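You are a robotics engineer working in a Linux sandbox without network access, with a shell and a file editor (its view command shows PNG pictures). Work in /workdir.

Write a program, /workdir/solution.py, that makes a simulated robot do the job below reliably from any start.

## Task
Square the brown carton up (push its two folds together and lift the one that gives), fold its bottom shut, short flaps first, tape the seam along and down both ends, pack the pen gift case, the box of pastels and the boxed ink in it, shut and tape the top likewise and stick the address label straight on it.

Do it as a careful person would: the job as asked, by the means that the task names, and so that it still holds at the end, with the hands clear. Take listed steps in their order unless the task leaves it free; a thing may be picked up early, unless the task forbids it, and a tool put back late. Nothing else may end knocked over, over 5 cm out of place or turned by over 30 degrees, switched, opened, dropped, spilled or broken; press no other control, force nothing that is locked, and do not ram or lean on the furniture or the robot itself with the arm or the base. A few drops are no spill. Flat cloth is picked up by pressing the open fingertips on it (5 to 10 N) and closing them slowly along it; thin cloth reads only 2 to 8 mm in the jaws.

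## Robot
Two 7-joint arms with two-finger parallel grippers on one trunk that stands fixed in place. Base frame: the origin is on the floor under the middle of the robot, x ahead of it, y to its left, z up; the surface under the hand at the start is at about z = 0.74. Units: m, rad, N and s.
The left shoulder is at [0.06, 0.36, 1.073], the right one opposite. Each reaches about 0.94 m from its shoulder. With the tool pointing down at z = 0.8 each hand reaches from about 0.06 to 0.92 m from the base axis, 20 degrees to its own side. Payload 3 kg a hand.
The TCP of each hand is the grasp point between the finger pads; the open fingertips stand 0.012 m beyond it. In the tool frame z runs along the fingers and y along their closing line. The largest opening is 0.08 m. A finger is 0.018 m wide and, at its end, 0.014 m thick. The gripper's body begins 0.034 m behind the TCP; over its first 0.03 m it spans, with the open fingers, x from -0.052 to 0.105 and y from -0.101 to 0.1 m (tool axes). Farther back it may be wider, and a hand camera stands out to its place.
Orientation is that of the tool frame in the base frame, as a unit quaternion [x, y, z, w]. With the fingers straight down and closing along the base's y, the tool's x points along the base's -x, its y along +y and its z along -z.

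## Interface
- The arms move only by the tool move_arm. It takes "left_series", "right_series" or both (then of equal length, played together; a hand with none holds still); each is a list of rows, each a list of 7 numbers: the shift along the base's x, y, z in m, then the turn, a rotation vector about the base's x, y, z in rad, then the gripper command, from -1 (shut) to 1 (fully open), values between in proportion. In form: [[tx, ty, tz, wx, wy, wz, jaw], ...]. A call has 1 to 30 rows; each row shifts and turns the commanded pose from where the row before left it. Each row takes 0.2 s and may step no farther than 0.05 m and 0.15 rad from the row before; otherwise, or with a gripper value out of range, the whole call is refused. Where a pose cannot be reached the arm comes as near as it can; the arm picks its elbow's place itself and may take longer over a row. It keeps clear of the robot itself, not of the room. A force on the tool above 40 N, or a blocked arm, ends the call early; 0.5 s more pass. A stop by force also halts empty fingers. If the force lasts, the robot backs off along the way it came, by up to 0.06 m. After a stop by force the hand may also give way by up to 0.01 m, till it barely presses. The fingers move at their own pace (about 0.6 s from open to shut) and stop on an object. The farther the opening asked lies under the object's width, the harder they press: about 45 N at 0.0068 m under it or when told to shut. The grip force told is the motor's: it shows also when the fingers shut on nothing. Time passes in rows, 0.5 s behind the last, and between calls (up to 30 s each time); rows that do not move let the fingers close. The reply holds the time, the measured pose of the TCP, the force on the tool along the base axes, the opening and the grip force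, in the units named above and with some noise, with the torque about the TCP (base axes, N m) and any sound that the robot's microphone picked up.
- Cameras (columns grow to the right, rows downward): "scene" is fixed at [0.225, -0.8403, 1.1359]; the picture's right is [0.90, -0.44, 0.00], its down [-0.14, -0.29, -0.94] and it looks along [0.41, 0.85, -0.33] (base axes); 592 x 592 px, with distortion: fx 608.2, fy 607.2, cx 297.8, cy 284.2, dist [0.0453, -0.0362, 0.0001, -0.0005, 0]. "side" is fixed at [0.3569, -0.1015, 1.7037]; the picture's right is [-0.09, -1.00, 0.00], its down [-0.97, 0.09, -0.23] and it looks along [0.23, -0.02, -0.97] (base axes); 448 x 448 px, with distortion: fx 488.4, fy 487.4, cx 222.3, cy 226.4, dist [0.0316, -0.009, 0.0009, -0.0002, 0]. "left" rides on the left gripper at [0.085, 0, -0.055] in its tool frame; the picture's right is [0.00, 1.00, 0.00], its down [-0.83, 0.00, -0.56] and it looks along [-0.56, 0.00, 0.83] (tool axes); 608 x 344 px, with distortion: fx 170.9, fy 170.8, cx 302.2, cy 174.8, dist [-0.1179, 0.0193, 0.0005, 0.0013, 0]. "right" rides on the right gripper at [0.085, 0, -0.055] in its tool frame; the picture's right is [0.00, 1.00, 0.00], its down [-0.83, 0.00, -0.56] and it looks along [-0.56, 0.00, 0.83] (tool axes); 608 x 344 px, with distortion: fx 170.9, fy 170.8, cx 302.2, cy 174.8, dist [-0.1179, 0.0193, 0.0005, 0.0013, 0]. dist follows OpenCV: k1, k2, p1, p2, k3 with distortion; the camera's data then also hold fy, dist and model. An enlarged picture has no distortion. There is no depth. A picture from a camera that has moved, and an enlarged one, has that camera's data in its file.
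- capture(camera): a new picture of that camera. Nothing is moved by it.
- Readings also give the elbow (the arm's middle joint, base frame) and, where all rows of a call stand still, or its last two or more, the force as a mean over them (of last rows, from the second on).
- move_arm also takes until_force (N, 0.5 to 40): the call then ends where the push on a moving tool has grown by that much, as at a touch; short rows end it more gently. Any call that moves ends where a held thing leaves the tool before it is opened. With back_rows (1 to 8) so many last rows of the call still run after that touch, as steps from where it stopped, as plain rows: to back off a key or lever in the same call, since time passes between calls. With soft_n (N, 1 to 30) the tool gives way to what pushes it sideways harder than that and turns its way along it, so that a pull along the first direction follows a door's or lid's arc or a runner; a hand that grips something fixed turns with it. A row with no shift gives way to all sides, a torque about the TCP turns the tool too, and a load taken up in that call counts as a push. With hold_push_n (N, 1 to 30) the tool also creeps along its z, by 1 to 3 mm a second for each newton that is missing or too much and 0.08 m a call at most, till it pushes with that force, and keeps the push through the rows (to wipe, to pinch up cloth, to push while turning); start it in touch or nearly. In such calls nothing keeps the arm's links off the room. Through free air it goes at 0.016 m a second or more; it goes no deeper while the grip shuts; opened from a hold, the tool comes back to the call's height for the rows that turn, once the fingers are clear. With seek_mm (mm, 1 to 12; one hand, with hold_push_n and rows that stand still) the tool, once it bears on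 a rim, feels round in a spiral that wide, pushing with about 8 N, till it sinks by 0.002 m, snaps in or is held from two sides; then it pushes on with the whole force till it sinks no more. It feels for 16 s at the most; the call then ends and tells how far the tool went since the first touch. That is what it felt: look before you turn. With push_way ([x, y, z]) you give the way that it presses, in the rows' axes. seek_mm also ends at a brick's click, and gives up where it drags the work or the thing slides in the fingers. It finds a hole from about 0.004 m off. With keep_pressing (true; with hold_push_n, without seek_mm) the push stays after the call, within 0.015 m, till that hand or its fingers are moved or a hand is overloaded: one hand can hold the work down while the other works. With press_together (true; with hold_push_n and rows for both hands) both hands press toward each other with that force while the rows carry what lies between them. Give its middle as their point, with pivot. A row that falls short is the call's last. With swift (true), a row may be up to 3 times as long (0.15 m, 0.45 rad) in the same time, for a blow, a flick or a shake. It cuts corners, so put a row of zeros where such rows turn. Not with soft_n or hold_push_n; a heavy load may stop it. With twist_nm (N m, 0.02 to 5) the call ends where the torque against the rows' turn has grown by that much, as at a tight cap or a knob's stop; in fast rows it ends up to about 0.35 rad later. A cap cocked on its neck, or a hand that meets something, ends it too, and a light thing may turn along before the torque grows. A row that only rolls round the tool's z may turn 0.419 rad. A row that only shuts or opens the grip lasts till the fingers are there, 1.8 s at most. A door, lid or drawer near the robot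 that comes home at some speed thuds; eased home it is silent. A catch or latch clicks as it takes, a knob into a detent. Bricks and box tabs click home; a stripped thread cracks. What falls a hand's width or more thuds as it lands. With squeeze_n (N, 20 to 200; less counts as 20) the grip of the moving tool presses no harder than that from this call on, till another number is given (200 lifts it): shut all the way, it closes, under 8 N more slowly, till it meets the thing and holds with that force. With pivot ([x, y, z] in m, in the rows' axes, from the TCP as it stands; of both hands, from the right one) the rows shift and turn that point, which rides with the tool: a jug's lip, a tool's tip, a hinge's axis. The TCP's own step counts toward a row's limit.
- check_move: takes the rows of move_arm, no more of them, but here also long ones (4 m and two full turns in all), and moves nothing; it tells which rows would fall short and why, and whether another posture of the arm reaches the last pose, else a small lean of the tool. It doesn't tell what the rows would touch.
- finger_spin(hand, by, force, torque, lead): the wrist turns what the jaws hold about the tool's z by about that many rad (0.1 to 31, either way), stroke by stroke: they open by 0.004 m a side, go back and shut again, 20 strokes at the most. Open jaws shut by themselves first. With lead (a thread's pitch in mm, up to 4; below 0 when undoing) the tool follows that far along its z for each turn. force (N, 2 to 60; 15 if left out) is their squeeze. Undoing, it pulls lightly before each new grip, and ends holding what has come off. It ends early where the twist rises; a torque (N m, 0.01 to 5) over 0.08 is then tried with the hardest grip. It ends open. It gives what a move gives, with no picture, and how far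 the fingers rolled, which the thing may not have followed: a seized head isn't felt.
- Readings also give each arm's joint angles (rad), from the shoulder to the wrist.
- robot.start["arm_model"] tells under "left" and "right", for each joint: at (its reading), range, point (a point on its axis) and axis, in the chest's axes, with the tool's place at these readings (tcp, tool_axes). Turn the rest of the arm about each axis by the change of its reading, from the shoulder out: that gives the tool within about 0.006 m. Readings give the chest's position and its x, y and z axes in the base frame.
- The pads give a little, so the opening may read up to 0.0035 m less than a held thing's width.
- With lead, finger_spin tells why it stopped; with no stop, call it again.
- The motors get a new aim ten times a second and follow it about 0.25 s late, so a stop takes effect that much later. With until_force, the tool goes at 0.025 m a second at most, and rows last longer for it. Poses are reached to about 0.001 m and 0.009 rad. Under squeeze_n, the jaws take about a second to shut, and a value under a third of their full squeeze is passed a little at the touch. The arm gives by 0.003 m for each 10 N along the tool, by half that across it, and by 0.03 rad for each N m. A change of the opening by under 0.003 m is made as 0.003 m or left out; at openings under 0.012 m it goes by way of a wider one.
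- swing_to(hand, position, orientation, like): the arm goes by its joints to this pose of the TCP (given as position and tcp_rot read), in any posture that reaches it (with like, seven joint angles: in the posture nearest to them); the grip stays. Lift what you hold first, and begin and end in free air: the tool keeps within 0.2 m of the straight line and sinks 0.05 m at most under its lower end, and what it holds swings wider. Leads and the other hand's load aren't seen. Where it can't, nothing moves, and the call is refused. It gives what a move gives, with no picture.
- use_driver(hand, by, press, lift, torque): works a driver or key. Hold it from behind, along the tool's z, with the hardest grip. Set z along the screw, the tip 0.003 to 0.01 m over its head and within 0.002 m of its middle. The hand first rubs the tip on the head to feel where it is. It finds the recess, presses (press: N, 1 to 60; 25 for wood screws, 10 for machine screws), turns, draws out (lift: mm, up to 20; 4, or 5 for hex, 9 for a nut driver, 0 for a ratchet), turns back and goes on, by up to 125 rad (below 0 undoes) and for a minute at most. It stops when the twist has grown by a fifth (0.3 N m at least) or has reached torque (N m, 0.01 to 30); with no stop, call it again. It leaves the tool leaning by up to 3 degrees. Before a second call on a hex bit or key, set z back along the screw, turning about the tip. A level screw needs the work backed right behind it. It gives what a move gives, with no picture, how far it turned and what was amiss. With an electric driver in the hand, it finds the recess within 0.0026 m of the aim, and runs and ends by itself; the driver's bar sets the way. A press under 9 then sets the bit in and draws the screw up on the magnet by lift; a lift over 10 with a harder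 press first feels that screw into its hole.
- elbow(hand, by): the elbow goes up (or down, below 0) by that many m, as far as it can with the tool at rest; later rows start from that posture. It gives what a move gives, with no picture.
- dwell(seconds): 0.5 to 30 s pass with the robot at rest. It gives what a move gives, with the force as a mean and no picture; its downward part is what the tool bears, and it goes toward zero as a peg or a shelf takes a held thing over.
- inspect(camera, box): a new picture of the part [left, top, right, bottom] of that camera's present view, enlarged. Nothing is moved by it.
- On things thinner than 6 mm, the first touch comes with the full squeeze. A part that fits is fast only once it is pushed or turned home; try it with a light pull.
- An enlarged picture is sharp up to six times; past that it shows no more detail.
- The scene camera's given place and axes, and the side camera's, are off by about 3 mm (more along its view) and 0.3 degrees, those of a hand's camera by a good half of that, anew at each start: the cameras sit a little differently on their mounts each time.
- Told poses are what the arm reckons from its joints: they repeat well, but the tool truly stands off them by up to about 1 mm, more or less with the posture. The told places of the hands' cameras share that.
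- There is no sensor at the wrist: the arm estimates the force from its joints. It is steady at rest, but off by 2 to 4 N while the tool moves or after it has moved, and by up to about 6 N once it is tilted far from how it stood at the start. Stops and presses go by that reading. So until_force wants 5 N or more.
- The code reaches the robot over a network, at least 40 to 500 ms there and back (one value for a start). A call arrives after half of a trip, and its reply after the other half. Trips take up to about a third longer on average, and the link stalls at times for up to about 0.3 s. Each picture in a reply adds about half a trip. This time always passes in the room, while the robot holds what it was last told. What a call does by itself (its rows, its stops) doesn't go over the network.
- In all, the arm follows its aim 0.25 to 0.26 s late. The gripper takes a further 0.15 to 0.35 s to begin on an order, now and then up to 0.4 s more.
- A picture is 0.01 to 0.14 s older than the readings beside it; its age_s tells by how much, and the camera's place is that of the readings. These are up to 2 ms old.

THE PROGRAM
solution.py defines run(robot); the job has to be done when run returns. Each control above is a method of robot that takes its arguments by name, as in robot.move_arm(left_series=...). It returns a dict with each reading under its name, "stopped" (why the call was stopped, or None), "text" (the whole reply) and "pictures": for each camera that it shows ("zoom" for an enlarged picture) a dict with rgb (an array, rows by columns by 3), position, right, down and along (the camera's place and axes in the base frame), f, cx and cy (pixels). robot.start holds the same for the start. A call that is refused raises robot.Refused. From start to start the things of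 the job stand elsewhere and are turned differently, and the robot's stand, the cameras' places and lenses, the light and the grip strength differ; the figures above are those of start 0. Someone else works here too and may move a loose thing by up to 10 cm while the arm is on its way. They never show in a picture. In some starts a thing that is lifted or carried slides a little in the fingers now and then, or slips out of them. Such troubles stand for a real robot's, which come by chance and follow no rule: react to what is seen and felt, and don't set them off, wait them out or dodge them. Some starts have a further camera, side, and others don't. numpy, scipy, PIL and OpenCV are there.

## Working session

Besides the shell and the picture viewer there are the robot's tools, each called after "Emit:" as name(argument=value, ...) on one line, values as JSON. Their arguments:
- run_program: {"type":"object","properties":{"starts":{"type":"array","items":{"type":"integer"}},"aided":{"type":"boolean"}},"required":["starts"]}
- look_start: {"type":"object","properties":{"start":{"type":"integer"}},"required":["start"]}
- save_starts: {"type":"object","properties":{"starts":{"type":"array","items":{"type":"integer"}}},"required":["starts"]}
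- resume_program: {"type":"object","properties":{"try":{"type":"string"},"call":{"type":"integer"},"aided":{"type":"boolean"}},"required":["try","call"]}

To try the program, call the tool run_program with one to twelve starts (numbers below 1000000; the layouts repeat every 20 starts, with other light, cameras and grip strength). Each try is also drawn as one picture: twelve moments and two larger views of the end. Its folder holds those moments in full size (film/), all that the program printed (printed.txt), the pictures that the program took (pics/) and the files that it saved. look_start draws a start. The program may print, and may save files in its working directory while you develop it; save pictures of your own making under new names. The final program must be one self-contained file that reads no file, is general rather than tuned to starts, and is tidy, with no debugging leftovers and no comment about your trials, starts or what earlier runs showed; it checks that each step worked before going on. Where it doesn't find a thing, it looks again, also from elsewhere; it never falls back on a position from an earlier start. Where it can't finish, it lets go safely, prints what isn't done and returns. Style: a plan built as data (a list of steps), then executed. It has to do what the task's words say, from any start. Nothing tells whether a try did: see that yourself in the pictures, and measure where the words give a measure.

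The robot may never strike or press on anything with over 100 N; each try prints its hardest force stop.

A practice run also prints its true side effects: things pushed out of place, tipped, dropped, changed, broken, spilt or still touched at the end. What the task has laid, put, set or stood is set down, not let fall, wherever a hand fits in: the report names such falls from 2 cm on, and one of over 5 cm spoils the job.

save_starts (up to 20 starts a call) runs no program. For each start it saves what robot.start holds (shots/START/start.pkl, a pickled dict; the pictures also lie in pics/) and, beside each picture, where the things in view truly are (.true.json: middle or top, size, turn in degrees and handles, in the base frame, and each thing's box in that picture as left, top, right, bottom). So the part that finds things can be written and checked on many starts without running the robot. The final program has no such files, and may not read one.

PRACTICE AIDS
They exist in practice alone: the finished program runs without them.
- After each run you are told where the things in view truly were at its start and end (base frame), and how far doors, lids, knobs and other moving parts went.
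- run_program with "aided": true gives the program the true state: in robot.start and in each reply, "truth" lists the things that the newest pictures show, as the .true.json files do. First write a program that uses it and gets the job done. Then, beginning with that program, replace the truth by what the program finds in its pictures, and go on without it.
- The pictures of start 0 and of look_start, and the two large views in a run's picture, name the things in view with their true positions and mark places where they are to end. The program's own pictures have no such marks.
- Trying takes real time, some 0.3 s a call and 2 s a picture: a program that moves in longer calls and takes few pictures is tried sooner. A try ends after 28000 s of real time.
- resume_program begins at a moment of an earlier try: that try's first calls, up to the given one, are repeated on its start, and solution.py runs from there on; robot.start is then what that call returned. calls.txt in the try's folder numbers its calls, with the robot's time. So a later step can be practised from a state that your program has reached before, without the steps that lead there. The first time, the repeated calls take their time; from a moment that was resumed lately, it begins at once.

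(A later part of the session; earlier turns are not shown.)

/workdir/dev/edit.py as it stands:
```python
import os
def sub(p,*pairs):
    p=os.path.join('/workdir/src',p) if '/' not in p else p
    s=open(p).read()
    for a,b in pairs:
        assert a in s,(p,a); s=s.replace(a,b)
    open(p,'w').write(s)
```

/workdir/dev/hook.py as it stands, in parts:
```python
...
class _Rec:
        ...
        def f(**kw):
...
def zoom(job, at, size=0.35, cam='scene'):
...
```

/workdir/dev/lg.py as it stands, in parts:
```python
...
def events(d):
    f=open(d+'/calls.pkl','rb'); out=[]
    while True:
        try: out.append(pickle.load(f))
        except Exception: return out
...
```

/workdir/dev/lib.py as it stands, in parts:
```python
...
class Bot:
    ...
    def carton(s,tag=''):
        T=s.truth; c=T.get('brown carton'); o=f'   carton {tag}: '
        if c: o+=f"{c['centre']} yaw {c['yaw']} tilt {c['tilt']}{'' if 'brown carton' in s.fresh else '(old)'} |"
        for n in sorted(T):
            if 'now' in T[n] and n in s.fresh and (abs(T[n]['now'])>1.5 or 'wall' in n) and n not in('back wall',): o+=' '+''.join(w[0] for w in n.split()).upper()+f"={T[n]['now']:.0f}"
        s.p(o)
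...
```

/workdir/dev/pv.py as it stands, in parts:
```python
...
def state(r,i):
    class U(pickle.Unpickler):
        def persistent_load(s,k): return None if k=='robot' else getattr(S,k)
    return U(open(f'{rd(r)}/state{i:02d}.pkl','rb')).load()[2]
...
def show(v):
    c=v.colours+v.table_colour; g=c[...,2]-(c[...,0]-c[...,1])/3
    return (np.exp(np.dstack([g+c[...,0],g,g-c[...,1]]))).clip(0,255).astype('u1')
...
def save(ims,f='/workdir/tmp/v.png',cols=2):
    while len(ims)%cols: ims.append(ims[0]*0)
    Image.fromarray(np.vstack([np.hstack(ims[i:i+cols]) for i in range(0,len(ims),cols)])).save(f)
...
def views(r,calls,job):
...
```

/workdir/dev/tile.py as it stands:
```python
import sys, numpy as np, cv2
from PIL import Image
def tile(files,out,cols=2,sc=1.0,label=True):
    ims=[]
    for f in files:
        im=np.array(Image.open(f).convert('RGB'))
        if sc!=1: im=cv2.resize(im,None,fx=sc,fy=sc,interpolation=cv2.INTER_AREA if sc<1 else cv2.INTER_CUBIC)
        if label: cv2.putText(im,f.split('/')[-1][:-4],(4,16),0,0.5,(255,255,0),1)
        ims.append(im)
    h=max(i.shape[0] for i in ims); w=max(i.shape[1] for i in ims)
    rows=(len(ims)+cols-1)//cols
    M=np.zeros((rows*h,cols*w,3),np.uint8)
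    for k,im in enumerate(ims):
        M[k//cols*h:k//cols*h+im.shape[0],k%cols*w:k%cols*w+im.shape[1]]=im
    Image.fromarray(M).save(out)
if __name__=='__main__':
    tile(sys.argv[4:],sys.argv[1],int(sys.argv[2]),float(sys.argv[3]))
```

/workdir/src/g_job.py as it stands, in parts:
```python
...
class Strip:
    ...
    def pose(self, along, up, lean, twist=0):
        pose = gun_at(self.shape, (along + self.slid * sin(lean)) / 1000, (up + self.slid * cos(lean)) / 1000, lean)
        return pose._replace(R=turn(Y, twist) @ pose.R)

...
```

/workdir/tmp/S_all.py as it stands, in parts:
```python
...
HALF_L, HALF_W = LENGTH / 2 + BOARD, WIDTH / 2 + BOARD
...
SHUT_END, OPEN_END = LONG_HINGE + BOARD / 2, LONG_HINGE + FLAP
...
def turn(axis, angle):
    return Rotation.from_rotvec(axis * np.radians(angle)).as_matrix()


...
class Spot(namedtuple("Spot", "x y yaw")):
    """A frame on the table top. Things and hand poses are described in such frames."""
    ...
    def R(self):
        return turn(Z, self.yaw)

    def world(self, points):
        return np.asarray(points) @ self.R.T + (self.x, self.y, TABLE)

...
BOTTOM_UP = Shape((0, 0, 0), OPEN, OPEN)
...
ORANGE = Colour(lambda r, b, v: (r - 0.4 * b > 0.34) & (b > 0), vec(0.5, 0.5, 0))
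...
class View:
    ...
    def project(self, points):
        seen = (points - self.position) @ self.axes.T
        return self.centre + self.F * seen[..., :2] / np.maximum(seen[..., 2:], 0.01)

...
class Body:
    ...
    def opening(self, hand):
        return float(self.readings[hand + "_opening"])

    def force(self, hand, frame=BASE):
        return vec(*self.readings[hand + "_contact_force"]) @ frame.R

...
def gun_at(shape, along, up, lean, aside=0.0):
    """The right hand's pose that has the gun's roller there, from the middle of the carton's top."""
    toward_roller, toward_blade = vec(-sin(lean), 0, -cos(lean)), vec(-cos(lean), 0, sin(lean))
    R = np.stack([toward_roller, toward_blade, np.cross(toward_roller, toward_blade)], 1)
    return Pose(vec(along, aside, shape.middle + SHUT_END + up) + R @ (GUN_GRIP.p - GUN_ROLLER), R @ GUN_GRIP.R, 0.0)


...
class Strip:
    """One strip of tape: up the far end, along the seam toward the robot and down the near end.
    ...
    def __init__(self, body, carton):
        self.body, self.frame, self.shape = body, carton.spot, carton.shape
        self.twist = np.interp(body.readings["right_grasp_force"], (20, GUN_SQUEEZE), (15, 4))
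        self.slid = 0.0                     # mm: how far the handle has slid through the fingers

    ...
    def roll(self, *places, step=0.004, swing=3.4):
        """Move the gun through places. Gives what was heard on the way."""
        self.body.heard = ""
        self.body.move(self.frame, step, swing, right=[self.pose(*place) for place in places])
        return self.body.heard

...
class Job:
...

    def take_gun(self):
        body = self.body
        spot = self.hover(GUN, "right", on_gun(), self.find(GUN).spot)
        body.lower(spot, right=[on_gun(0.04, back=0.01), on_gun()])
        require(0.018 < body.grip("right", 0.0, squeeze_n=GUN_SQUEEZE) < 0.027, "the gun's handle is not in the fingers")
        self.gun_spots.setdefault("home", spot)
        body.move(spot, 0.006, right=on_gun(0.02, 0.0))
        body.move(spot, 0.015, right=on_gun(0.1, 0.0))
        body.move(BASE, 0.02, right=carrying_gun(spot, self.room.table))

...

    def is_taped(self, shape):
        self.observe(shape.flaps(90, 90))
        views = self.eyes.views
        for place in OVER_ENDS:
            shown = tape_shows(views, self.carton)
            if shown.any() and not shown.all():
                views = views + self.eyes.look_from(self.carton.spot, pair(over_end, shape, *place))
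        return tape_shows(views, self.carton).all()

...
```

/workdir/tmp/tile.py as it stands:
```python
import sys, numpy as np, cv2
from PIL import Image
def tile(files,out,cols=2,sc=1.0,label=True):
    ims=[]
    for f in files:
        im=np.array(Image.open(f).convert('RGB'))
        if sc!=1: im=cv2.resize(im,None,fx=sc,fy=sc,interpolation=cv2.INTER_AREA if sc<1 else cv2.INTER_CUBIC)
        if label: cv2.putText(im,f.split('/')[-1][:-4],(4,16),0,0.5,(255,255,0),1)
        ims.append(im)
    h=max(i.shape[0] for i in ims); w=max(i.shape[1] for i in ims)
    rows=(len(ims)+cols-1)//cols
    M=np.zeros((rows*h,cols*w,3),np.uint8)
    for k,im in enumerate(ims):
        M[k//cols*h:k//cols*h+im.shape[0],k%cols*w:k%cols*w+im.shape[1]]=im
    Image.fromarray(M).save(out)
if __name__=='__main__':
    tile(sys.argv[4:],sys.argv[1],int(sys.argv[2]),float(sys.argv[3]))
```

Emit:
resume_program(try="128_start81", call=178)

```text
start 81: the program ran to its end; ended at 476 s after 28 calls; force stops 0; side effects: parcel back bottom is still touched; parcel front bottom is still touched; parcel gun is still touched; picture: runs/131_start81/film.png
truly, at the start (base frame, m): brown carton middle [0.506, -0.248, 0.742], turned -97.0 degrees; pen gift case middle [0.371, 0.056, 0.753], turned 68.0 degrees; brown carton inside top [0.464, -0.243, 0.813], turned -97.0 degrees; box of pastels middle [0.488, -0.074, 0.752], turned 26.0 degrees; boxed ink middle [0.612, -0.114, 0.766], turned 92.0 degrees; address label middle [0.552, 0.049, 0.815], turned -82.0 degrees; brown carton back bottom flap middle [0.405, -0.376, 0.751], turned to 0.0 degrees (shut 90.0, open 0.0); brown carton back wall middle [0.489, -0.387, 0.751], turned to 178.0 degrees (shut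 90.0, open 0.0); brown carton right bottom flap middle [0.405, -0.412, 0.744], turned to -0.0 degrees (shut 90.0, open 0.0); label feeder middle [0.577, 0.053, 0.777], turned -82.0 degrees; brown carton back top flap middle [0.572, -0.397, 0.751], turned to 0.0 degrees (shut 90.0, open 0.0); brown carton front bottom flap middle [0.423, -0.237, 0.742], turned to 0.0 degrees (shut 90.0, open 0.0); brown carton left bottom flap middle [0.431, -0.203, 0.748], turned to 0.0 degrees (shut 90.0, open 0.0); brown carton left wall middle [0.51, -0.213, 0.748], turned to 2.0 degrees (shut 90.0, open 0.0); brown carton front top flap middle [0.589, -0.258, 0.742], turned to 0.0 degrees (shut 90.0, open 0.0); brown carton left top flap middle [0.589, -0.223, 0.748], turned to 0.0 degrees (shut 90.0, open 0.0)
truly, at the end (base frame, m): brown carton middle [0.419, -0.206, 0.859], turned -141.0 degrees; pen gift case middle [0.371, 0.056, 0.753], turned 68.0 degrees; brown carton inside top [0.465, -0.261, 0.901], turned -141.0 degrees; box of pastels middle [0.455, 0.013, 0.752], turned 0.0 degrees; boxed ink middle [0.612, -0.114, 0.766], turned 92.0 degrees; address label middle [0.552, 0.049, 0.815], turned -82.0 degrees; brown carton right bottom flap middle [0.409, -0.308, 0.903], turned to 90.9 degrees (shut 90.0, open 0.0); brown carton back bottom flap middle [0.486, -0.291, 0.907], turned to 90.3 degrees (shut 90.0, open 0.0); brown carton front bottom flap middle [0.442, -0.233, 0.907], turned to 90.3 degrees (shut 90.0, open 0.0); blue tape gun middle [0.605, -0.144, 1.033], turned -90.0 degrees; brown carton right wall middle [0.382, -0.33, 0.859], turned to 88.9 degrees (shut 90.0, open 0.0); brown carton back wall middle [0.509, -0.318, 0.859], turned to 91.2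 degrees (shut 90.0, open 0.0); brown carton left bottom flap middle [0.519, -0.217, 0.903], turned to 90.0 degrees (shut 90.0, open 0.0); brown carton right top flap middle [0.381, -0.33, 0.779], turned to -0.0 degrees (shut 90.0, open 0.0); brown carton left wall middle [0.547, -0.194, 0.859], turned to 88.9 degrees (shut 90.0, open 0.0); brown carton back top flap middle [0.508, -0.318, 0.775], turned to 1.1 degrees (shut 90.0, open 0.0)
truly, parts that move: brown carton back bottom flap turns from 90 (shut) to 0 (open) degrees: 0 at the start, 0 to 90.4 on the way, 90.3 at the end; brown carton back wall turns from 90 (shut) to 0 (open) degrees: 178 at the start, 45 to 178 on the way, 91.2 at the end; brown carton right bottom flap turns from 90 (shut) to 0 (open) degrees: -0 at the start, -0 to 162.6 on the way, 90.9 at the end; brown carton back top flap turns from 90 (shut) to 0 (open) degrees: 0 at the start, -0.1 to 1.4 on the way, 1.1 at the end; brown carton front bottom flap turns from 90 (shut) to 0 (open) degrees: 0 at the start, 0 to 90.4 on the way, 90.3 at the end; brown carton left bottom flap turns from 90 (shut) to 0 (open) degrees: 0 at the start, 0 to 158.8 on the way, 90 at the end; brown carton left wall turns from 90 (shut) to 0 (open) degrees: 2 at the start, 2 to 135 on the way, 88.9 at the end; brown carton front top flap turns from 90 (shut) to 0 (open) degrees: 0 at the start, 0 to 1.3 on the way, 0.5 at the end
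twist 13.9
(np.float64(-114.0), -35, -8, 0) [-0.2 -1.4  0.5] [ 0.04 -0.25 -0.61] 0.022 [ 0.1 -2.8 17.2] 
(np.float64(-111.5), -35, -8, 0) [-0.5 -0.3  0.3] [-0.04 -0.15 -0.67] 0.022 [-0.3 -3.2 17.3] 
(np.float64(-109.0), -35, -8, 0) [-2.8 -1.5 -0.1] [-0.06  0.24 -0.77] 0.022 [ 0.3 -3.  17.2] 
(np.float64(-106.5), -35, -8, 0) [-3.4 -1.9  1.2] [ 0.02  0.43 -0.84] 0.022 [ 0.2 -2.9 17.1] rip
(np.float64(-104.0), -35, -8, 0) [-4.9 -1.3  0.5] [-0.04  0.48 -0.75] 0.022 [ 0.1 -3.  17.2] 
(np.float64(-101.5), -35, -8, 0) [-5.  -0.7  0.4] [-0.14  0.61 -0.82] 0.0224 [ 0.2 -2.6 17. ] 
(-101.5, -35, -8, -5) [-5.  -0.8  0.1] [ 0.06  0.57 -0.57] 0.024 [ 0.2 -2.1 16.9] 
(-101.5, -35, -8, -10) [-4.4 -1.3  1.1] [ 0.03  0.6  -0.67] 0.026 [ 0.8 -2.1 16.7] 
(-101.5, -35, -8, -14) [-5.6 -0.9  0.6] [-0.05  0.66 -0.45] 0.0272 [ 0.8 -2.  16.4] 
(-101.5, -31, -8, -14) [-5.9 -0.3  0.1] [-0.04  0.67 -0.51] 0.0272 [ 0.6 -2.1 17. ] 
(-101.5, -27, -8, -14) [-5.8 -1.8  0.7] [ 0.06  0.71 -0.54] 0.0272 [ 1.  -1.9 16.6] 
(-101.5, -23, -8, -14) [-5.9 -1.8  0.5] [ 0.08  0.71 -0.55] 0.0272 [ 0.8 -2.5 17.1] 
(-101.5, -19, -8, -14) [-5.  -0.9 -0.4] [-0.09  0.79 -0.69] 0.0272 [ 0.9 -2.3 17. ] 
(-101.5, -15, -8, -14) [-4.4 -0.9 -0.4] [-0.01  0.77 -0.67] 0.0272 [ 1.1 -2.6 17.1] 
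(-101.5, -11, -8, -14) [-5.4 -1.1 -1.1] [-0.07  0.8  -0.56] 0.0272 [ 1.  -1.9 16.3] 
(-101.5, -7, -8, -14) [-5.9 -0.  -1.2] [-0.19  0.76 -0.56] 0.0272 [ 0.9 -2.5 17. ] 
(-101.5, -3, -8, -14) [-4.4  0.4  0.4] [ 0.07  0.77 -0.67] 0.0272 [ 0.7 -2.7 17.3] 
(-101.5, -20, -8, -14) [-5.4  0.2  1.2] [ 0.04  0.77 -0.37] 0.0272 [ 1.1 -2.5 17.1] 
(-101.5, -35, -8, -14) [-5.8 -0.6  2. ] [ 0.18  0.78 -0.31] 0.0272 [ 0.7 -2.4 17. ] 
(-101.5, -35, -8, -20) [-7.8  0.3  2. ] [ 0.26  1.14 -0.51] 0.03 [ 2.4 -2.4 16.6] 
(-101.5, -31, -8, -20) [-6.9  0.1  0.6] [ 0.16  1.02 -0.67] 0.03 [ 2.7 -3.  17. ] 
(-101.5, -27, -8, -20) [-6.8 -0.7  0.3] [ 0.1   0.95 -0.74] 0.03 [ 2.  -2.3 16.3] 
(-101.5, -23, -8, -20) [-6.8 -0.6  0.3] [ 0.1   0.97 -0.76] 0.03 [ 2.3 -2.4 16.3] 
(-101.5, -19, -8, -20) [-6.6 -1.   0. ] [ 0.1   0.95 -0.78] 0.03 [ 1.9 -2.5 16.4] 
(-101.5, -15, -8, -20) [-6.7 -0.6  0. ] [ 0.13  0.98 -0.69] 0.03 [ 2.2 -2.4 16.5] 
(-101.5, -11, -8, -20) [-6.2 -0.6  0. ] [ 0.16  0.91 -0.71] 0.03 [ 2.3 -2.4 16.4] 
(-101.5, -7, -8, -20) [-6.4  0.3 -0.9] [ 0.15  0.92 -0.67] 0.03 [ 2.5 -2.7 16.6] 
(-101.5, -3, -8, -20) [-6.1 -0.4 -0.6] [ 0.16  0.92 -0.76] 0.03 [ 2.3 -2.9 16.4]
```

```bash
cd /workdir && cat > tmp/e1.py <<'E'
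def exp(job):
    b = job.body; rec = b.robot; f = job.carton.spot
    job.carton = job.carton._replace(spot=Spot(.465,-.258,219.7)); f = job.carton.spot
    s = Strip(b, job.carton)
    at = f.world([-HALF_L, 0, job.carton.shape.middle + SHUT_END])
    base = b.force('right', f)
    def go(*p):
        h = s.roll(p); print(np.array(p), (b.force('right', f) - base).round(1), b.opening('right'), h)
    for a in np.arange(-114, -101, 2.5): go(a, -35, -8, 0)
    zoom(job, at, 0.2, 'side')
    for up in range(-31, -2, 4): go(-101.5, up, -8, 0)
    zoom(job, at, 0.2, 'side'); zoom(job, at, 0.2, 'scene')
    go(-101.5, -3, -8, -14)
    zoom(job, at, 0.2, 'side'); zoom(job, at, 0.2, 'scene')
E
dev/go from=128_start81:7 exp=tmp/e1.py at=178; python dev/lg.py 128_start81 389 404 | cut -c1-170
```

```text
resume 128_start81 call 151 (7, 'tape the bottom')
== /workdir/runs/128_start81
389 [915] up_far_end:1366<lay |L 414,-306,922 F-3,1,16 |R 567,-158,1040 F3,0,-4 o27.2/21 heard rip
390 [921] up_far_end:1367<lay |L 414,-306,922 F-2,1,16 |R 552,-173,1112 F-2,-4,-5 o22.0/21
391 [922] feel:1336<along_seam |L 414,-306,922 F-2,1,16 |R 552,-173,1110 F-2,-4,-4 o22.0/21
392 [923] feel:1336<along_seam |L 414,-306,922 F-2,1,16 |R 552,-173,1108 F-2,-4,-3 o22.0/21
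393 [924] feel:1336<along_seam |L 414,-306,922 F-2,1,16 |R 552,-173,1106 F-2,-4,-3 o22.0/21
394 [926] feel:1336<along_seam |L 414,-306,922 F-2,1,16 |R 552,-173,1104 F-2,-4,-2 o22.0/21
395 [927] feel:1336<along_seam |L 414,-306,922 F-2,1,15 |R 552,-173,1102 F-2,-4,-3 o22.0/21
396 [928] feel:1336<along_seam |L 414,-306,922 F-2,1,16 |R 552,-173,1100 F-2,-4,-3 o22.0/21
397 [930] feel:1336<along_seam |L 414,-306,922 F-2,1,15 |R 552,-173,1097 F-2,-4,-3 o22.0/21
398 [931] feel:1336<along_seam |L 414,-306,922 F-3,1,15 |R 552,-174,1096 F-2,-4,-3 o22.0/21
399 [932] feel:1336<along_seam |L 414,-306,922 F-2,1,15 |R 552,-173,1094 F-1,-4,-1 o22.0/21
400 [933] feel:1336<along_seam |L 414,-306,922 F-2,1,15 |R 552,-173,1093 F-1,-3,3 o22.0/21
   400 feel  (-95,14,-5,0)
401 [935] along_seam:1373<lay |L 413,-306,922 F-2,3,15 |R 539,-186,1096 F-1,-2,8 o22.0/21
402 [938] along_seam:1374<lay |L 310,-195,1000 F-1,0,0 |R 539,-187,1096 F-2,-3,8 o22.0/21
403 [945] along_seam:1375<lay |R 375,-343,1099 F-2,-2,4 o22.0/21 heard snap
404 [950] along_seam:1375<lay |R 290,-423,1056 F-2,-3,3 o22.4/21
## 404 [950] trouble ('tape the bottom', 'no tape came off the roll')
```

Emit:
resume_program(try="128_start81", call=178)

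```text
start 81: the program ran to its end; ended at 464 s after 22 calls; force stops 0; side effects: parcel back bottom is still touched; parcel front bottom is still touched; parcel gun is still touched; picture: runs/132_start81/film.png
truly, at the start (base frame, m): brown carton middle [0.506, -0.248, 0.742], turned -97.0 degrees; pen gift case middle [0.371, 0.056, 0.753], turned 68.0 degrees; brown carton inside top [0.464, -0.243, 0.813], turned -97.0 degrees; box of pastels middle [0.488, -0.074, 0.752], turned 26.0 degrees; boxed ink middle [0.612, -0.114, 0.766], turned 92.0 degrees; address label middle [0.552, 0.049, 0.815], turned -82.0 degrees; brown carton back bottom flap middle [0.405, -0.376, 0.751], turned to 0.0 degrees (shut 90.0, open 0.0); brown carton back wall middle [0.489, -0.387, 0.751], turned to 178.0 degrees (shut 90.0, open 0.0); brown carton right bottom flap middle [0.405, -0.412, 0.744], turned to -0.0 degrees (shut 90.0, open 0.0); label feeder middle [0.577, 0.053, 0.777], turned -82.0 degrees; brown carton back top flap middle [0.572, -0.397, 0.751], turned to 0.0 degrees (shut 90.0, open 0.0); brown carton front bottom flap middle [0.423, -0.237, 0.742], turned to 0.0 degrees (shut 90.0, open 0.0); brown carton left bottom flap middle [0.431, -0.203, 0.748], turned to 0.0 degrees (shut 90.0, open 0.0); brown carton left wall middle [0.51, -0.213, 0.748], turned to 2.0 degrees (shut 90.0, open 0.0); brown carton front top flap middle [0.589, -0.258, 0.742], turned to 0.0 degrees (shut 90.0, open 0.0); brown carton left top flap middle [0.589, -0.223, 0.748], turned to 0.0 degrees (shut 90.0, open 0.0)
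truly, at the end (base frame, m): brown carton middle [0.42, -0.206, 0.859], turned -141.0 degrees; pen gift case middle [0.371, 0.056, 0.753], turned 68.0 degrees; brown carton inside top [0.466, -0.261, 0.901], turned -141.0 degrees; box of pastels middle [0.455, 0.013, 0.752], turned 0.0 degrees; boxed ink middle [0.612, -0.114, 0.766], turned 92.0 degrees; address label middle [0.552, 0.049, 0.815], turned -82.0 degrees; brown carton right bottom flap middle [0.41, -0.307, 0.903], turned to 90.9 degrees (shut 90.0, open 0.0); brown carton back bottom flap middle [0.487, -0.291, 0.907], turned to 90.3 degrees (shut 90.0, open 0.0); brown carton front bottom flap middle [0.443, -0.233, 0.907], turned to 90.3 degrees (shut 90.0, open 0.0); blue tape gun middle [0.606, -0.145, 1.036], turned -80.0 degrees; brown carton right wall middle [0.382, -0.33, 0.859], turned to 88.9 degrees (shut 90.0, open 0.0); brown carton back wall middle [0.509, -0.318, 0.859], turned to 91.1 degrees (shut 90.0, open 0.0); brown carton left bottom flap middle [0.519, -0.216, 0.903], turned to 90.0 degrees (shut 90.0, open 0.0); brown carton right top flap middle [0.382, -0.33, 0.779], turned to -0.0 degrees (shut 90.0, open 0.0); brown carton left wall middle [0.547, -0.194, 0.859], turned to 88.9 degrees (shut 90.0, open 0.0); brown carton back top flap middle [0.509, -0.318, 0.775], turned to 1.3 degrees (shut 90.0, open 0.0)
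truly, parts that move: brown carton back bottom flap turns from 90 (shut) to 0 (open) degrees: 0 at the start, 0 to 90.3 on the way, 90.3 at the end; brown carton back wall turns from 90 (shut) to 0 (open) degrees: 178 at the start, 91.1 to 178 on the way, 91.1 at the end; brown carton right bottom flap turns from 90 (shut) to 0 (open) degrees: -0 at the start, -0 to 90.9 on the way, 90.9 at the end; brown carton back top flap turns from 90 (shut) to 0 (open) degrees: 0 at the start, 0 to 1.3 on the way, 1.3 at the end; brown carton front bottom flap turns from 90 (shut) to 0 (open) degrees: 0 at the start, 0 to 90.3 on the way, 90.3 at the end; brown carton left bottom flap turns from 90 (shut) to 0 (open) degrees: 0 at the start, 0 to 90 on the way, 90 at the end; brown carton left wall turns from 90 (shut) to 0 (open) degrees: 2 at the start, 2 to 88.9 on the way, 88.9 at the end; brown carton front top flap turns from 90 (shut) to 0 (open) degrees: 0 at the start, 0 to 0 on the way, 0 at the end
[-114.  -35.   -8.    0.] [ 0.  -0.1  0.5] 0.022 
[-111.5  -35.    -8.     0. ] [-0.5 -0.1  0.3] 0.022 
[-109.  -35.   -8.    0.] [-3.  -1.6  0.1] 0.022 
[-106.5  -35.    -8.     0. ] [-3.2 -1.7  0.9] 0.022 rip
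[-104.  -35.   -8.    0.] [-4.4 -0.5  1.3] 0.022 
[-101.5  -35.    -8.     0. ] [-4.6 -0.5  1.2] 0.0224 
[-101.5  -31.    -8.     0. ] [-3.9 -0.4  0.5] 0.0224 
[-101.5  -27.    -8.     0. ] [-3.3 -1.  -0.2] 0.0224 
[-101.5  -23.    -8.     0. ] [-3.  -0.1  0.5] 0.0224 
[-101.5  -19.    -8.     0. ] [-2.7 -1.2 -0.5] 0.0224 
[-101.5  -15.    -8.     0. ] [-3.4 -1.1 -0.9] 0.0224 
[-101.5  -11.    -8.     0. ] [-3.  -0.5 -0.2] 0.0224 rip
[-101.5   -7.    -8.     0. ] [-3.1  0.4  0.5] 0.0224 
[-101.5   -3.    -8.     0. ] [-2.9 -1.   0.6] 0.0224 
[-101.5   -3.    -8.   -14. ] [-4.9 -1.8  0. ] 0.0276
```

```bash
cd /workdir && d=runs/132_start81; python dev/tile.py tmp/v.png 3 1 $(ls $d/pics/*zoom*.png | sed -n '1p;2p;4p;3p;5p')
```

```text
(no output)
```

View /workdir/tmp/v.png

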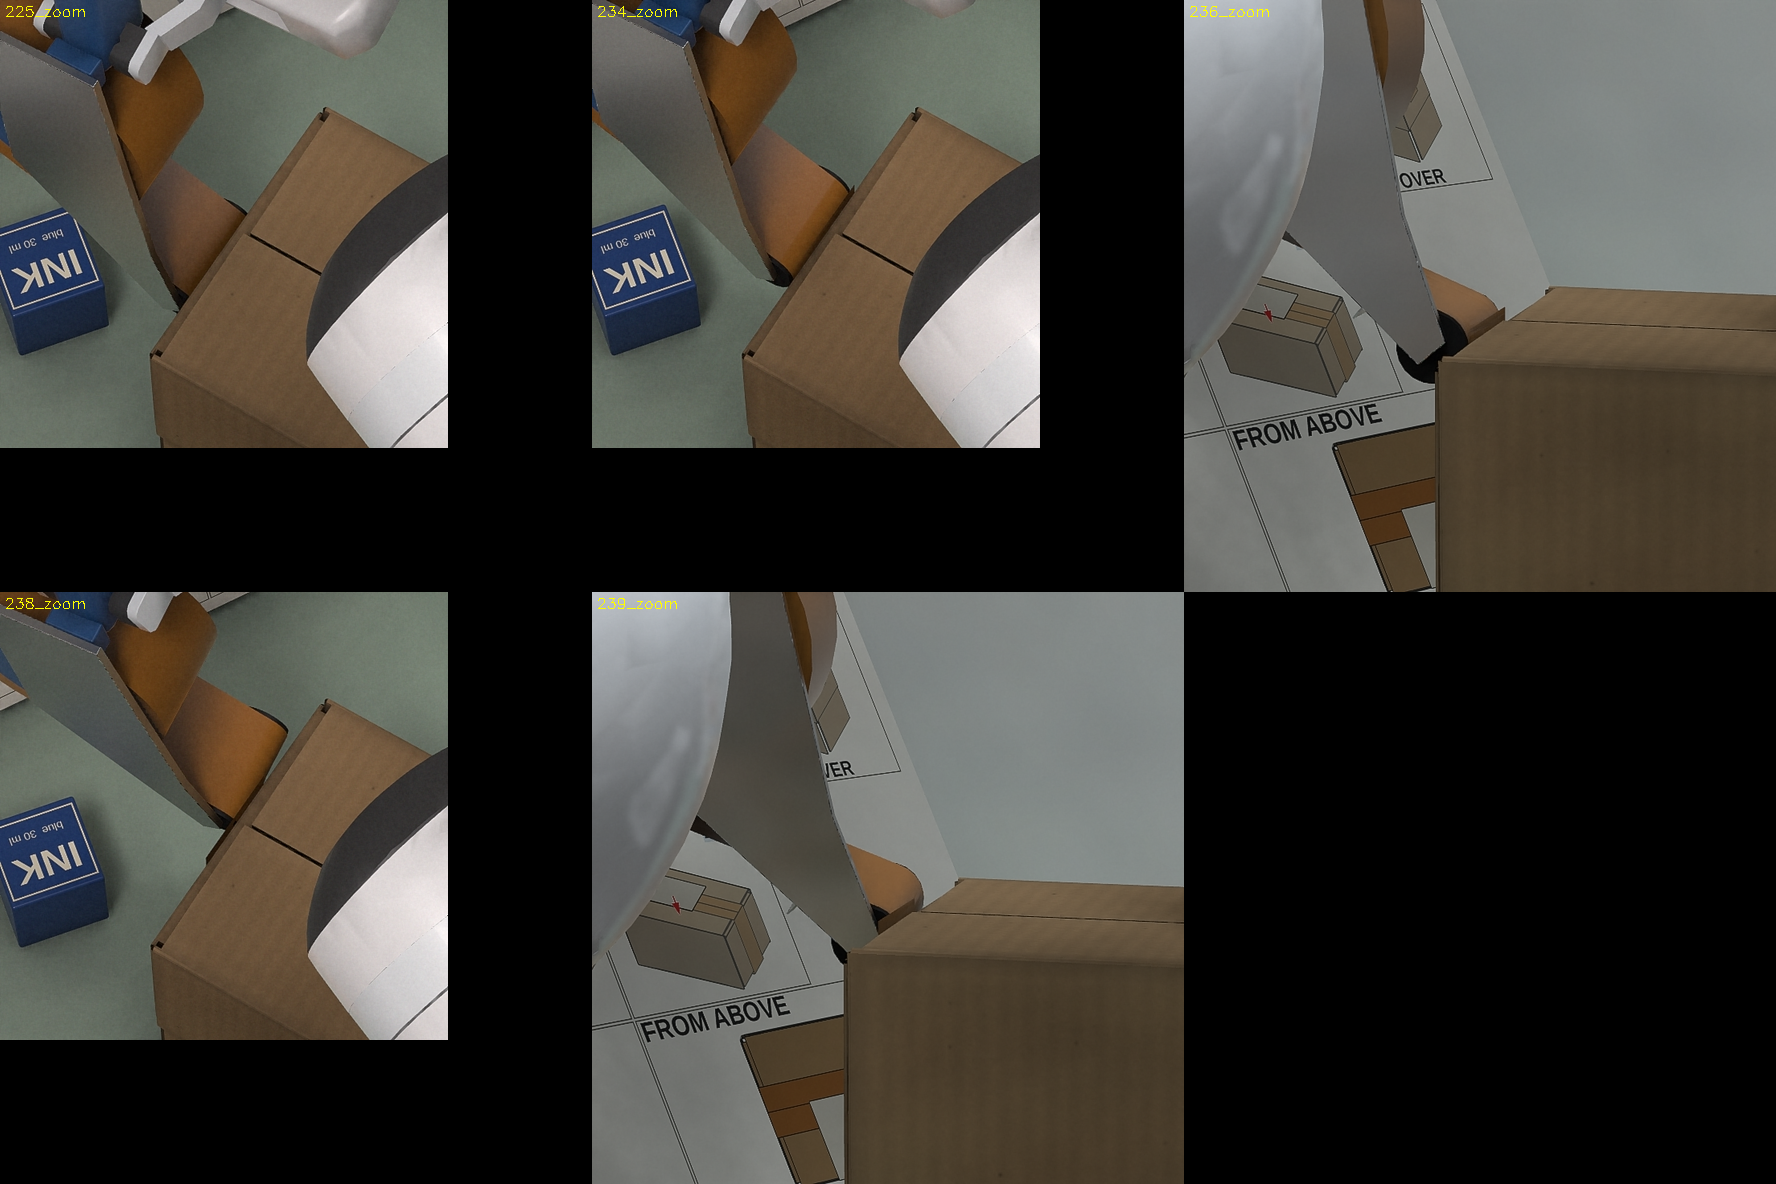

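```bash
cd /workdir && python - <<'E'
import sys; sys.path.insert(0,'dev')
from pv import *
print(gun_at(BOTTOM_UP,0,0,-8).R.round(2))
from edit import sub
sub('src/g_job.py',("return pose._replace(R=turn(Y, twist) @ pose.R)","return pose._replace(R=pose.R @ turn(Z, -twist))"))
E
cat > tmp/e1.py <<'E'
def exp(job):
    b = job.body; rec = b.robot; f = job.carton.spot
    job.carton = job.carton._replace(spot=Spot(.465,-.258,219.7)); f = job.carton.spot
    s = Strip(b, job.carton)
    at = f.world([-HALF_L, 0, job.carton.shape.middle + SHUT_END])
    base = b.force('right', f)
    def go(*p):
        h = s.roll(p); print(np.array(p), (b.force('right', f) - base).round(1), b.opening('right'), h)
    for a in np.arange(-114, -101, 2.5): go(a, -35, -8, 0)
    zoom(job, at, 0.2, 'side')
    go(-101.5, -35, -8, -14)
    zoom(job, at, 0.2, 'side')
    for up in range(-31, -2, 4): go(-101.5, up, -8, -14)
    zoom(job, at, 0.2, 'side')
    go(-101.5, -3, -8, 0)
    zoom(job, at, 0.2, 'side')
E
dev/go from=128_start81:7 exp=tmp/e1.py at=178
```

```text
[[-0.14 -0.99  0.03]
 [-0.24  0.   -0.97]
 [ 0.96 -0.14 -0.24]]
resume 128_start81 call 151 (7, 'tape the bottom')
```

Emit:
resume_program(try="128_start81", call=178)

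```text
start 81: the program ran to its end; ended at 465 s after 21 calls; force stops 0; side effects: parcel back bottom is still touched; parcel front bottom is still touched; parcel gun is still touched; picture: runs/133_start81/film.png
truly, at the start (base frame, m): brown carton middle [0.506, -0.248, 0.742], turned -97.0 degrees; pen gift case middle [0.371, 0.056, 0.753], turned 68.0 degrees; brown carton inside top [0.464, -0.243, 0.813], turned -97.0 degrees; box of pastels middle [0.488, -0.074, 0.752], turned 26.0 degrees; boxed ink middle [0.612, -0.114, 0.766], turned 92.0 degrees; address label middle [0.552, 0.049, 0.815], turned -82.0 degrees; brown carton back bottom flap middle [0.405, -0.376, 0.751], turned to 0.0 degrees (shut 90.0, open 0.0); brown carton back wall middle [0.489, -0.387, 0.751], turned to 178.0 degrees (shut 90.0, open 0.0); brown carton right bottom flap middle [0.405, -0.412, 0.744], turned to -0.0 degrees (shut 90.0, open 0.0); label feeder middle [0.577, 0.053, 0.777], turned -82.0 degrees; brown carton back top flap middle [0.572, -0.397, 0.751], turned to 0.0 degrees (shut 90.0, open 0.0); brown carton front bottom flap middle [0.423, -0.237, 0.742], turned to 0.0 degrees (shut 90.0, open 0.0); brown carton left bottom flap middle [0.431, -0.203, 0.748], turned to 0.0 degrees (shut 90.0, open 0.0); brown carton left wall middle [0.51, -0.213, 0.748], turned to 2.0 degrees (shut 90.0, open 0.0); brown carton front top flap middle [0.589, -0.258, 0.742], turned to 0.0 degrees (shut 90.0, open 0.0); brown carton left top flap middle [0.589, -0.223, 0.748], turned to 0.0 degrees (shut 90.0, open 0.0)
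truly, at the end (base frame, m): brown carton middle [0.42, -0.205, 0.859], turned -141.0 degrees; pen gift case middle [0.371, 0.056, 0.753], turned 68.0 degrees; brown carton inside top [0.466, -0.261, 0.901], turned -141.0 degrees; box of pastels middle [0.455, 0.013, 0.752], turned 0.0 degrees; boxed ink middle [0.612, -0.114, 0.766], turned 92.0 degrees; address label middle [0.552, 0.049, 0.815], turned -82.0 degrees; brown carton right bottom flap middle [0.41, -0.307, 0.903], turned to 90.9 degrees (shut 90.0, open 0.0); brown carton back bottom flap middle [0.487, -0.29, 0.907], turned to 90.3 degrees (shut 90.0, open 0.0); brown carton front bottom flap middle [0.443, -0.233, 0.907], turned to 90.3 degrees (shut 90.0, open 0.0); blue tape gun middle [0.605, -0.146, 1.033], turned -83.0 degrees; brown carton right wall middle [0.382, -0.33, 0.859], turned to 88.9 degrees (shut 90.0, open 0.0); brown carton back wall middle [0.509, -0.318, 0.859], turned to 91.2 degrees (shut 90.0, open 0.0); brown carton left bottom flap middle [0.519, -0.216, 0.903], turned to 90.0 degrees (shut 90.0, open 0.0); brown carton right top flap middle [0.382, -0.33, 0.779], turned to -0.0 degrees (shut 90.0, open 0.0); brown carton left wall middle [0.547, -0.194, 0.859], turned to 88.9 degrees (shut 90.0, open 0.0); brown carton back top flap middle [0.509, -0.317, 0.775], turned to 1.2 degrees (shut 90.0, open 0.0)
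truly, parts that move: brown carton back bottom flap turns from 90 (shut) to 0 (open) degrees: 0 at the start, 0 to 90.3 on the way, 90.3 at the end; brown carton back wall turns from 90 (shut) to 0 (open) degrees: 178 at the start, 91.1 to 178 on the way, 91.2 at the end; brown carton right bottom flap turns from 90 (shut) to 0 (open) degrees: -0 at the start, -0 to 90.9 on the way, 90.9 at the end; brown carton back top flap turns from 90 (shut) to 0 (open) degrees: 0 at the start, 0 to 1.3 on the way, 1.2 at the end; brown carton front bottom flap turns from 90 (shut) to 0 (open) degrees: 0 at the start, 0 to 90.3 on the way, 90.3 at the end; brown carton left bottom flap turns from 90 (shut) to 0 (open) degrees: 0 at the start, 0 to 90 on the way, 90 at the end; brown carton left wall turns from 90 (shut) to 0 (open) degrees: 2 at the start, 2 to 88.9 on the way, 88.9 at the end; brown carton front top flap turns from 90 (shut) to 0 (open) degrees: 0 at the start, 0 to 0 on the way, 0 at the end
[-114.  -35.   -8.    0.] [ 0.  -0.1  0.5] 0.022 
[-111.5  -35.    -8.     0. ] [-0.5 -0.1  0.3] 0.022 
[-109.  -35.   -8.    0.] [-2.7 -1.4 -0.1] 0.022 
[-106.5  -35.    -8.     0. ] [-4.3 -1.9  0.8] 0.022 rip
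[-104.  -35.   -8.    0.] [-5.2 -1.3  1.1] 0.022 
[-101.5  -35.    -8.     0. ] [-5.1 -1.   0.3] 0.0224 
[-101.5  -35.    -8.   -14. ] [-5.8 -1.7  1.6] 0.0272 
[-101.5  -31.    -8.   -14. ] [-5.2 -1.5  0.6] 0.0272 
[-101.5  -27.    -8.   -14. ] [-5.1 -1.   0.4] 0.0272 
[-101.5  -23.    -8.   -14. ] [-4.9 -1.9  0.3] 0.0272 
[-101.5  -19.    -8.   -14. ] [-3.9 -1.4 -0.3] 0.0272 
[-101.5  -15.    -8.   -14. ] [-4.5 -0.7  0.4] 0.0276 
[-101.5  -11.    -8.   -14. ] [-4.9 -1.5 -0.1] 0.0276 
[-101.5   -7.    -8.   -14. ] [-5.1 -0.4 -1.2] 0.0276 
[-101.5   -3.    -8.   -14. ] [-4.7  0.1 -0.3] 0.0276 
[-101.5   -3.    -8.     0. ] [-0.9 -1.1  0. ] 0.0228
```

```bash
cd /workdir && d=runs/133_start81; python dev/tile.py tmp/v.png 4 0.8 $(ls $d/pics/*zoom*.png)
```

```text
(no output)
```

View /workdir/tmp/v.png

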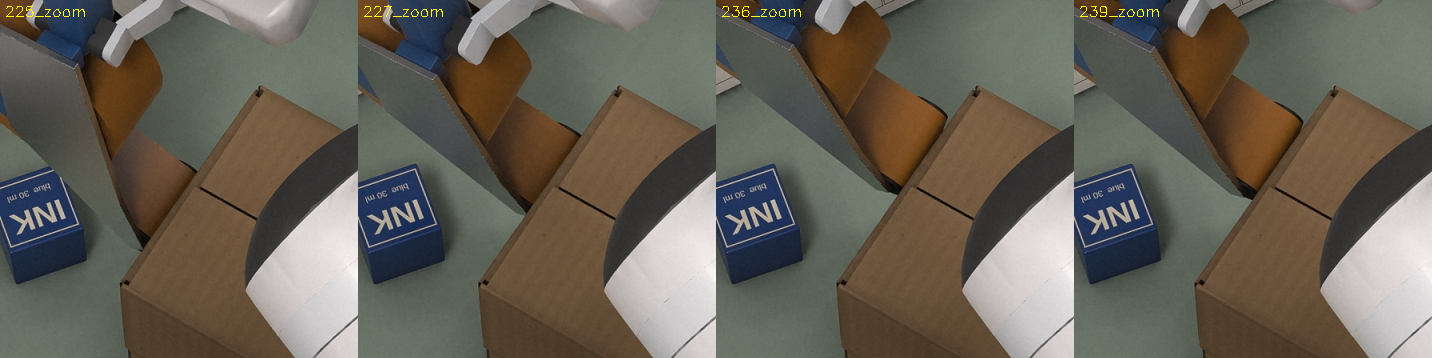

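```bash
cd /workdir && cat dev/pv.py; grep -n -A22 "^def tape_shows" src/d_find.py; cat dev/lg.py | head -30
```

```text
"""helpers: load program, states and views of a run"""
import sys,glob,json,pickle; sys.path.insert(0,'/workdir/dev'); import mk; S=mk.load(); globals().update({k:v for k,v in S.__dict__.items() if k[0]!='_'})
from PIL import Image
def rd(r): return sorted(glob.glob(f'/workdir/runs/{r}*'))[0]
def state(r,i):
    class U(pickle.Unpickler):
        def persistent_load(s,k): return None if k=='robot' else getattr(S,k)
    return U(open(f'{rd(r)}/state{i:02d}.pkl','rb')).load()[2]
def pic(f):
    p=json.load(open(f[:-4]+'.json')); p['rgb']=np.array(Image.open(f).convert('RGB')); return p
def view(r,n,job=None):
    f=glob.glob(f'{rd(r)}/pics/{int(n):03d}_*.png')[0]; h='left' if 'left' in f else 'right'
    return View(pic(f),job.eyes.table_colour[h] if job else None)
def show(v):
    c=v.colours+v.table_colour; g=c[...,2]-(c[...,0]-c[...,1])/3
    return (np.exp(np.dstack([g+c[...,0],g,g-c[...,1]]))).clip(0,255).astype('u1')
def draw(im,v,faces,col=(255,0,0)):
    for q in v.project(faces): cv2.polylines(im,[np.round(q.clip(-9999,9999)).astype('i4')],True,col,1)
    return im
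def save(ims,f='/workdir/tmp/v.png',cols=2):
    while len(ims)%cols: ims.append(ims[0]*0)
    Image.fromarray(np.vstack([np.hstack(ims[i:i+cols]) for i in range(0,len(ims),cols)])).save(f)
import lg
def picno(r):
    """call number -> picture file, for captures"""
    d=rd(r); fs=sorted((f for f in glob.glob(d+'/pics/*.png') if not f.split('/')[-1].startswith('000')),key=lambda f:int(f.split('/')[-1].split('_')[0]))
    caps=[n for k,n,x in lg.events(d) if k=='call' and x['name'] in('capture','inspect')]
    return dict(zip(caps,fs[len(fs)-len(caps):]))
def views(r,calls,job):
    m=picno(r); out=[]; last=None
    for k,n,x in lg.events(rd(r)):
        if k=='start': last=x
        if k=='call' and 'left_position' in x['r']: last=x['r']
        if k=='call' and n in calls:
            h='left' if 'left' in m[n] else 'right'; job.body.readings=last
            v=View(pic(m[n]),job.eyes.table_colour[h],np.vstack([hand_balls(job.body.pose(o)) for o in HANDS])); v.position+=job.body.pose(h).R@job.eyes.offset[h]; out.append(v)
    return out
def crop(im,v,p,w=100,h=70,f=1.5):
    u=v.project(vec(*p)).astype(int).clip((w,h),(700-w,460-h)); return cv2.resize(im[u[1]-h:u[1]+h,u[0]-w:u[0]+w],None,fx=f,fy=f)
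166:def tape_shows(views, carton):
167-    """For each stretch of the seam and for both ends, whether it is more orange than the card beside it.
168-
169-    The tape shines, so a stretch need only show in one view.
170-    """
171-    top = (carton.shape.middle + SHUT_END) * Z
172-    lines = [*np.linspace(top - 0.1 * X, top + 0.1 * X, 32).reshape(8, 4, 3), *(top + end * HALF_L * X - np.linspace(0.01 * Z, 0.035 * Z, 4) for end in (-1, 1))]
173-    grid = carton.spot.world(np.array(lines)[:, :, None] + np.outer([7, -7, 12, -12, 40, -40, 50, -50], Y / 1000))
174-    shown = np.zeros(len(lines), bool)
175-    for view in views:
176-        tints, along = sample((view.colours @ ORANGE.contrast).astype("f4"), view.project(grid)), carton.spot.local(view.position)[0]
177-        facing = np.r_[[True] * 8, along < -0.17, along > 0.17] & sample(view.valid, view.project(grid)).all((1, 2))
178-        shown |= facing & ((tints[..., :4] - tints[..., 4:]).mean(2).min(1) > 0.07)
179-    return shown
180-
181-
182-# Where the left hand stands to look: ahead of a spot, to the left of it, how it turns its camera
183-# to face the spot and how high. The right hand mirrors that.
184-WIDE = [(0, 0.25, 0, TRAVEL), (0.16, 0.27, 0, TRAVEL), (-0.06, 0.3, 25, 0.42), (0.12, 0.27, 180, TRAVEL), (0, 0.19, -35, TRAVEL)]
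185-AROUND = [(0, 0.16, 90, 0.37), (-0.06, 0.16, 40, TRAVEL), (-0.13, 0.2, 30, 0.4)]
186-CLOSE = [(-0.1, 0, 0, LOW_TRAVEL), (-0.07, 0.09, 50, LOW_TRAVEL), (0, 0.13, 90, LOW_TRAVEL), (-0.14, 0.04, 10, TRAVEL),
187-         (-0.1, -0.08, -35, LOW_TRAVEL), (0.08, 0.04, 160, TRAVEL)]
188-OPPOSITE = [(-0.05, 0.2, 0, TRAVEL), (0.05, 0.2, 180, TRAVEL)]
#!/usr/bin/env python3
# lg RUN [first_call [last_call]] [-e: events only]
import sys,glob,pickle,numpy as np
from scipy.spatial.transform import Rotation as Rot
def rundir(r): return sorted(glob.glob(f'/workdir/runs/{r}*'))
def events(d):
    f=open(d+'/calls.pkl','rb'); out=[]
    while True:
        try: out.append(pickle.load(f))
        except Exception: return out
I=lambda a:','.join(str(int(round(x))) for x in a)
def short(o):
    if isinstance(o,(list,tuple)): return '('+','.join(short(x) for x in o)+')'
    if isinstance(o,(float,np.floating)): return f'{o:.3f}'.replace('0.','.',1) if abs(o)<1.5 else f'{o:.1f}'
    return str(o)
def truth_of(r): return {t['name'].replace('brown carton ',''):t for t in r.get('truth') or []}
def carton_line(T):
    o=''
    c=T.get('brown carton')
    if c: o+=f"C{I(np.array(c['centre'])*1000)} y{c['yaw']:.0f} t{c['tilt']:.0f}"
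    for n in sorted(T):
        if 'now' in T[n] and (abs(T[n]['now'])>1.5 or 'wall' in n) and n not in('back wall','left wall'): o+=' '+''.join(w[0] for w in n.split()).upper()+f"={T[n]['now']:.0f}"
    return o
def call_line(n,x,tr=True):
    r=x['r']; ch=[c for c in x['chain'] if c[0] not in('move','shift','lower','grip','roll','view','look','search','wait')]
    o=f"{n} [{r.get('time_s',0):.0f}] "+'<'.join(f'{a}:{b}' if i==0 else a for i,(a,b) in enumerate(ch[:2]))
    if x['name']!='move_arm': o+=' '+x['name']
    if 'left_position' in r:
        for h in('left','right'):
            rows=x['kw'].get(h+'_series')
```

```bash
cd /workdir && cat > dev/tp.py <<'E'
"""tp RUN...: unfolded pictures of each taped seam, with the tape's edges"""
import sys; sys.path.insert(0,'/workdir/dev')
from pv import *
out=[]
for d in sorted(sum((glob.glob(f'/workdir/runs/{r}*') for r in sys.argv[1:]),[])):
    r=d.split('/')[-1]; ev=lg.events(d); groups={}; step=0; carton=None; grip=0
    for k,n,x in ev:
        if k=='step': step=x[0]
        if k=='is_taped': carton=x['carton']
        if k=='call':
            ch=[c[0] for c in x['chain']]
            if 'take_gun' in ch and 'grip' in ch: grip=x['r']['right_grasp_force']
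            if 'ends' in ch and x['name']=='capture': groups.setdefault(step,(carton,grip,[]))[2].append(n)
    for step,(c,grip,calls) in groups.items():
        try: job=state(r,step+1)
        except Exception as e: print(r,step,e); continue
        vs=views(r,calls,job); f=job.carton.spot; z=job.carton.shape.middle+SHUT_END
        s=np.arange(-0.165,0.1655,0.001); y=np.arange(-0.075,0.0755,0.001)
        P=np.zeros((len(y),len(s),3)); P[...,0]=s.clip(-HALF_L,HALF_L); P[...,1]=y[:,None]; P[...,2]=z-(abs(s)-HALF_L).clip(0)
        ims=[cv2.remap(show(v),*v.project(f.world(P)).astype('f4').transpose(2,0,1),cv2.INTER_LINEAR) for v in vs]
        ts=[cv2.remap((v.colours@ORANGE.contrast).astype('f4'),*v.project(f.world(P)).astype('f4').transpose(2,0,1),cv2.INTER_LINEAR) for v in vs]
        im=np.where((s<0)[None,:,None],*ims).copy(); t=np.where(s<0,*ts); o=''
        for a in(-.125,-.085,.085,.125):
            p=t[:,abs(s-a)<.006].mean(1); k=np.r_[-np.ones(8),np.ones(8),np.zeros(32),np.ones(8),-np.ones(8)]
            c=np.convolve(p,k,'same')[40:-40]; o+=' %+3d'%(1000*y[40+c.argmax()])
        cv2.putText(im,f'{r[:3]}_{r[9:]} s{step} g{grip:.0f}',(2,12),0,.45,(255,255,0),1); im[75,::6]=(0,255,255)
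        out.append((grip,r,step,o,im))
out.sort(key=lambda q:q[:3])
for q in out: print('%.0f'%q[0],*q[1:4])
save([q[4] for q in out][:24],cols=4)
E
python dev/tp.py 126 127 128 2>&1 | column -c 200
```

```text
bash: column: command not found
```

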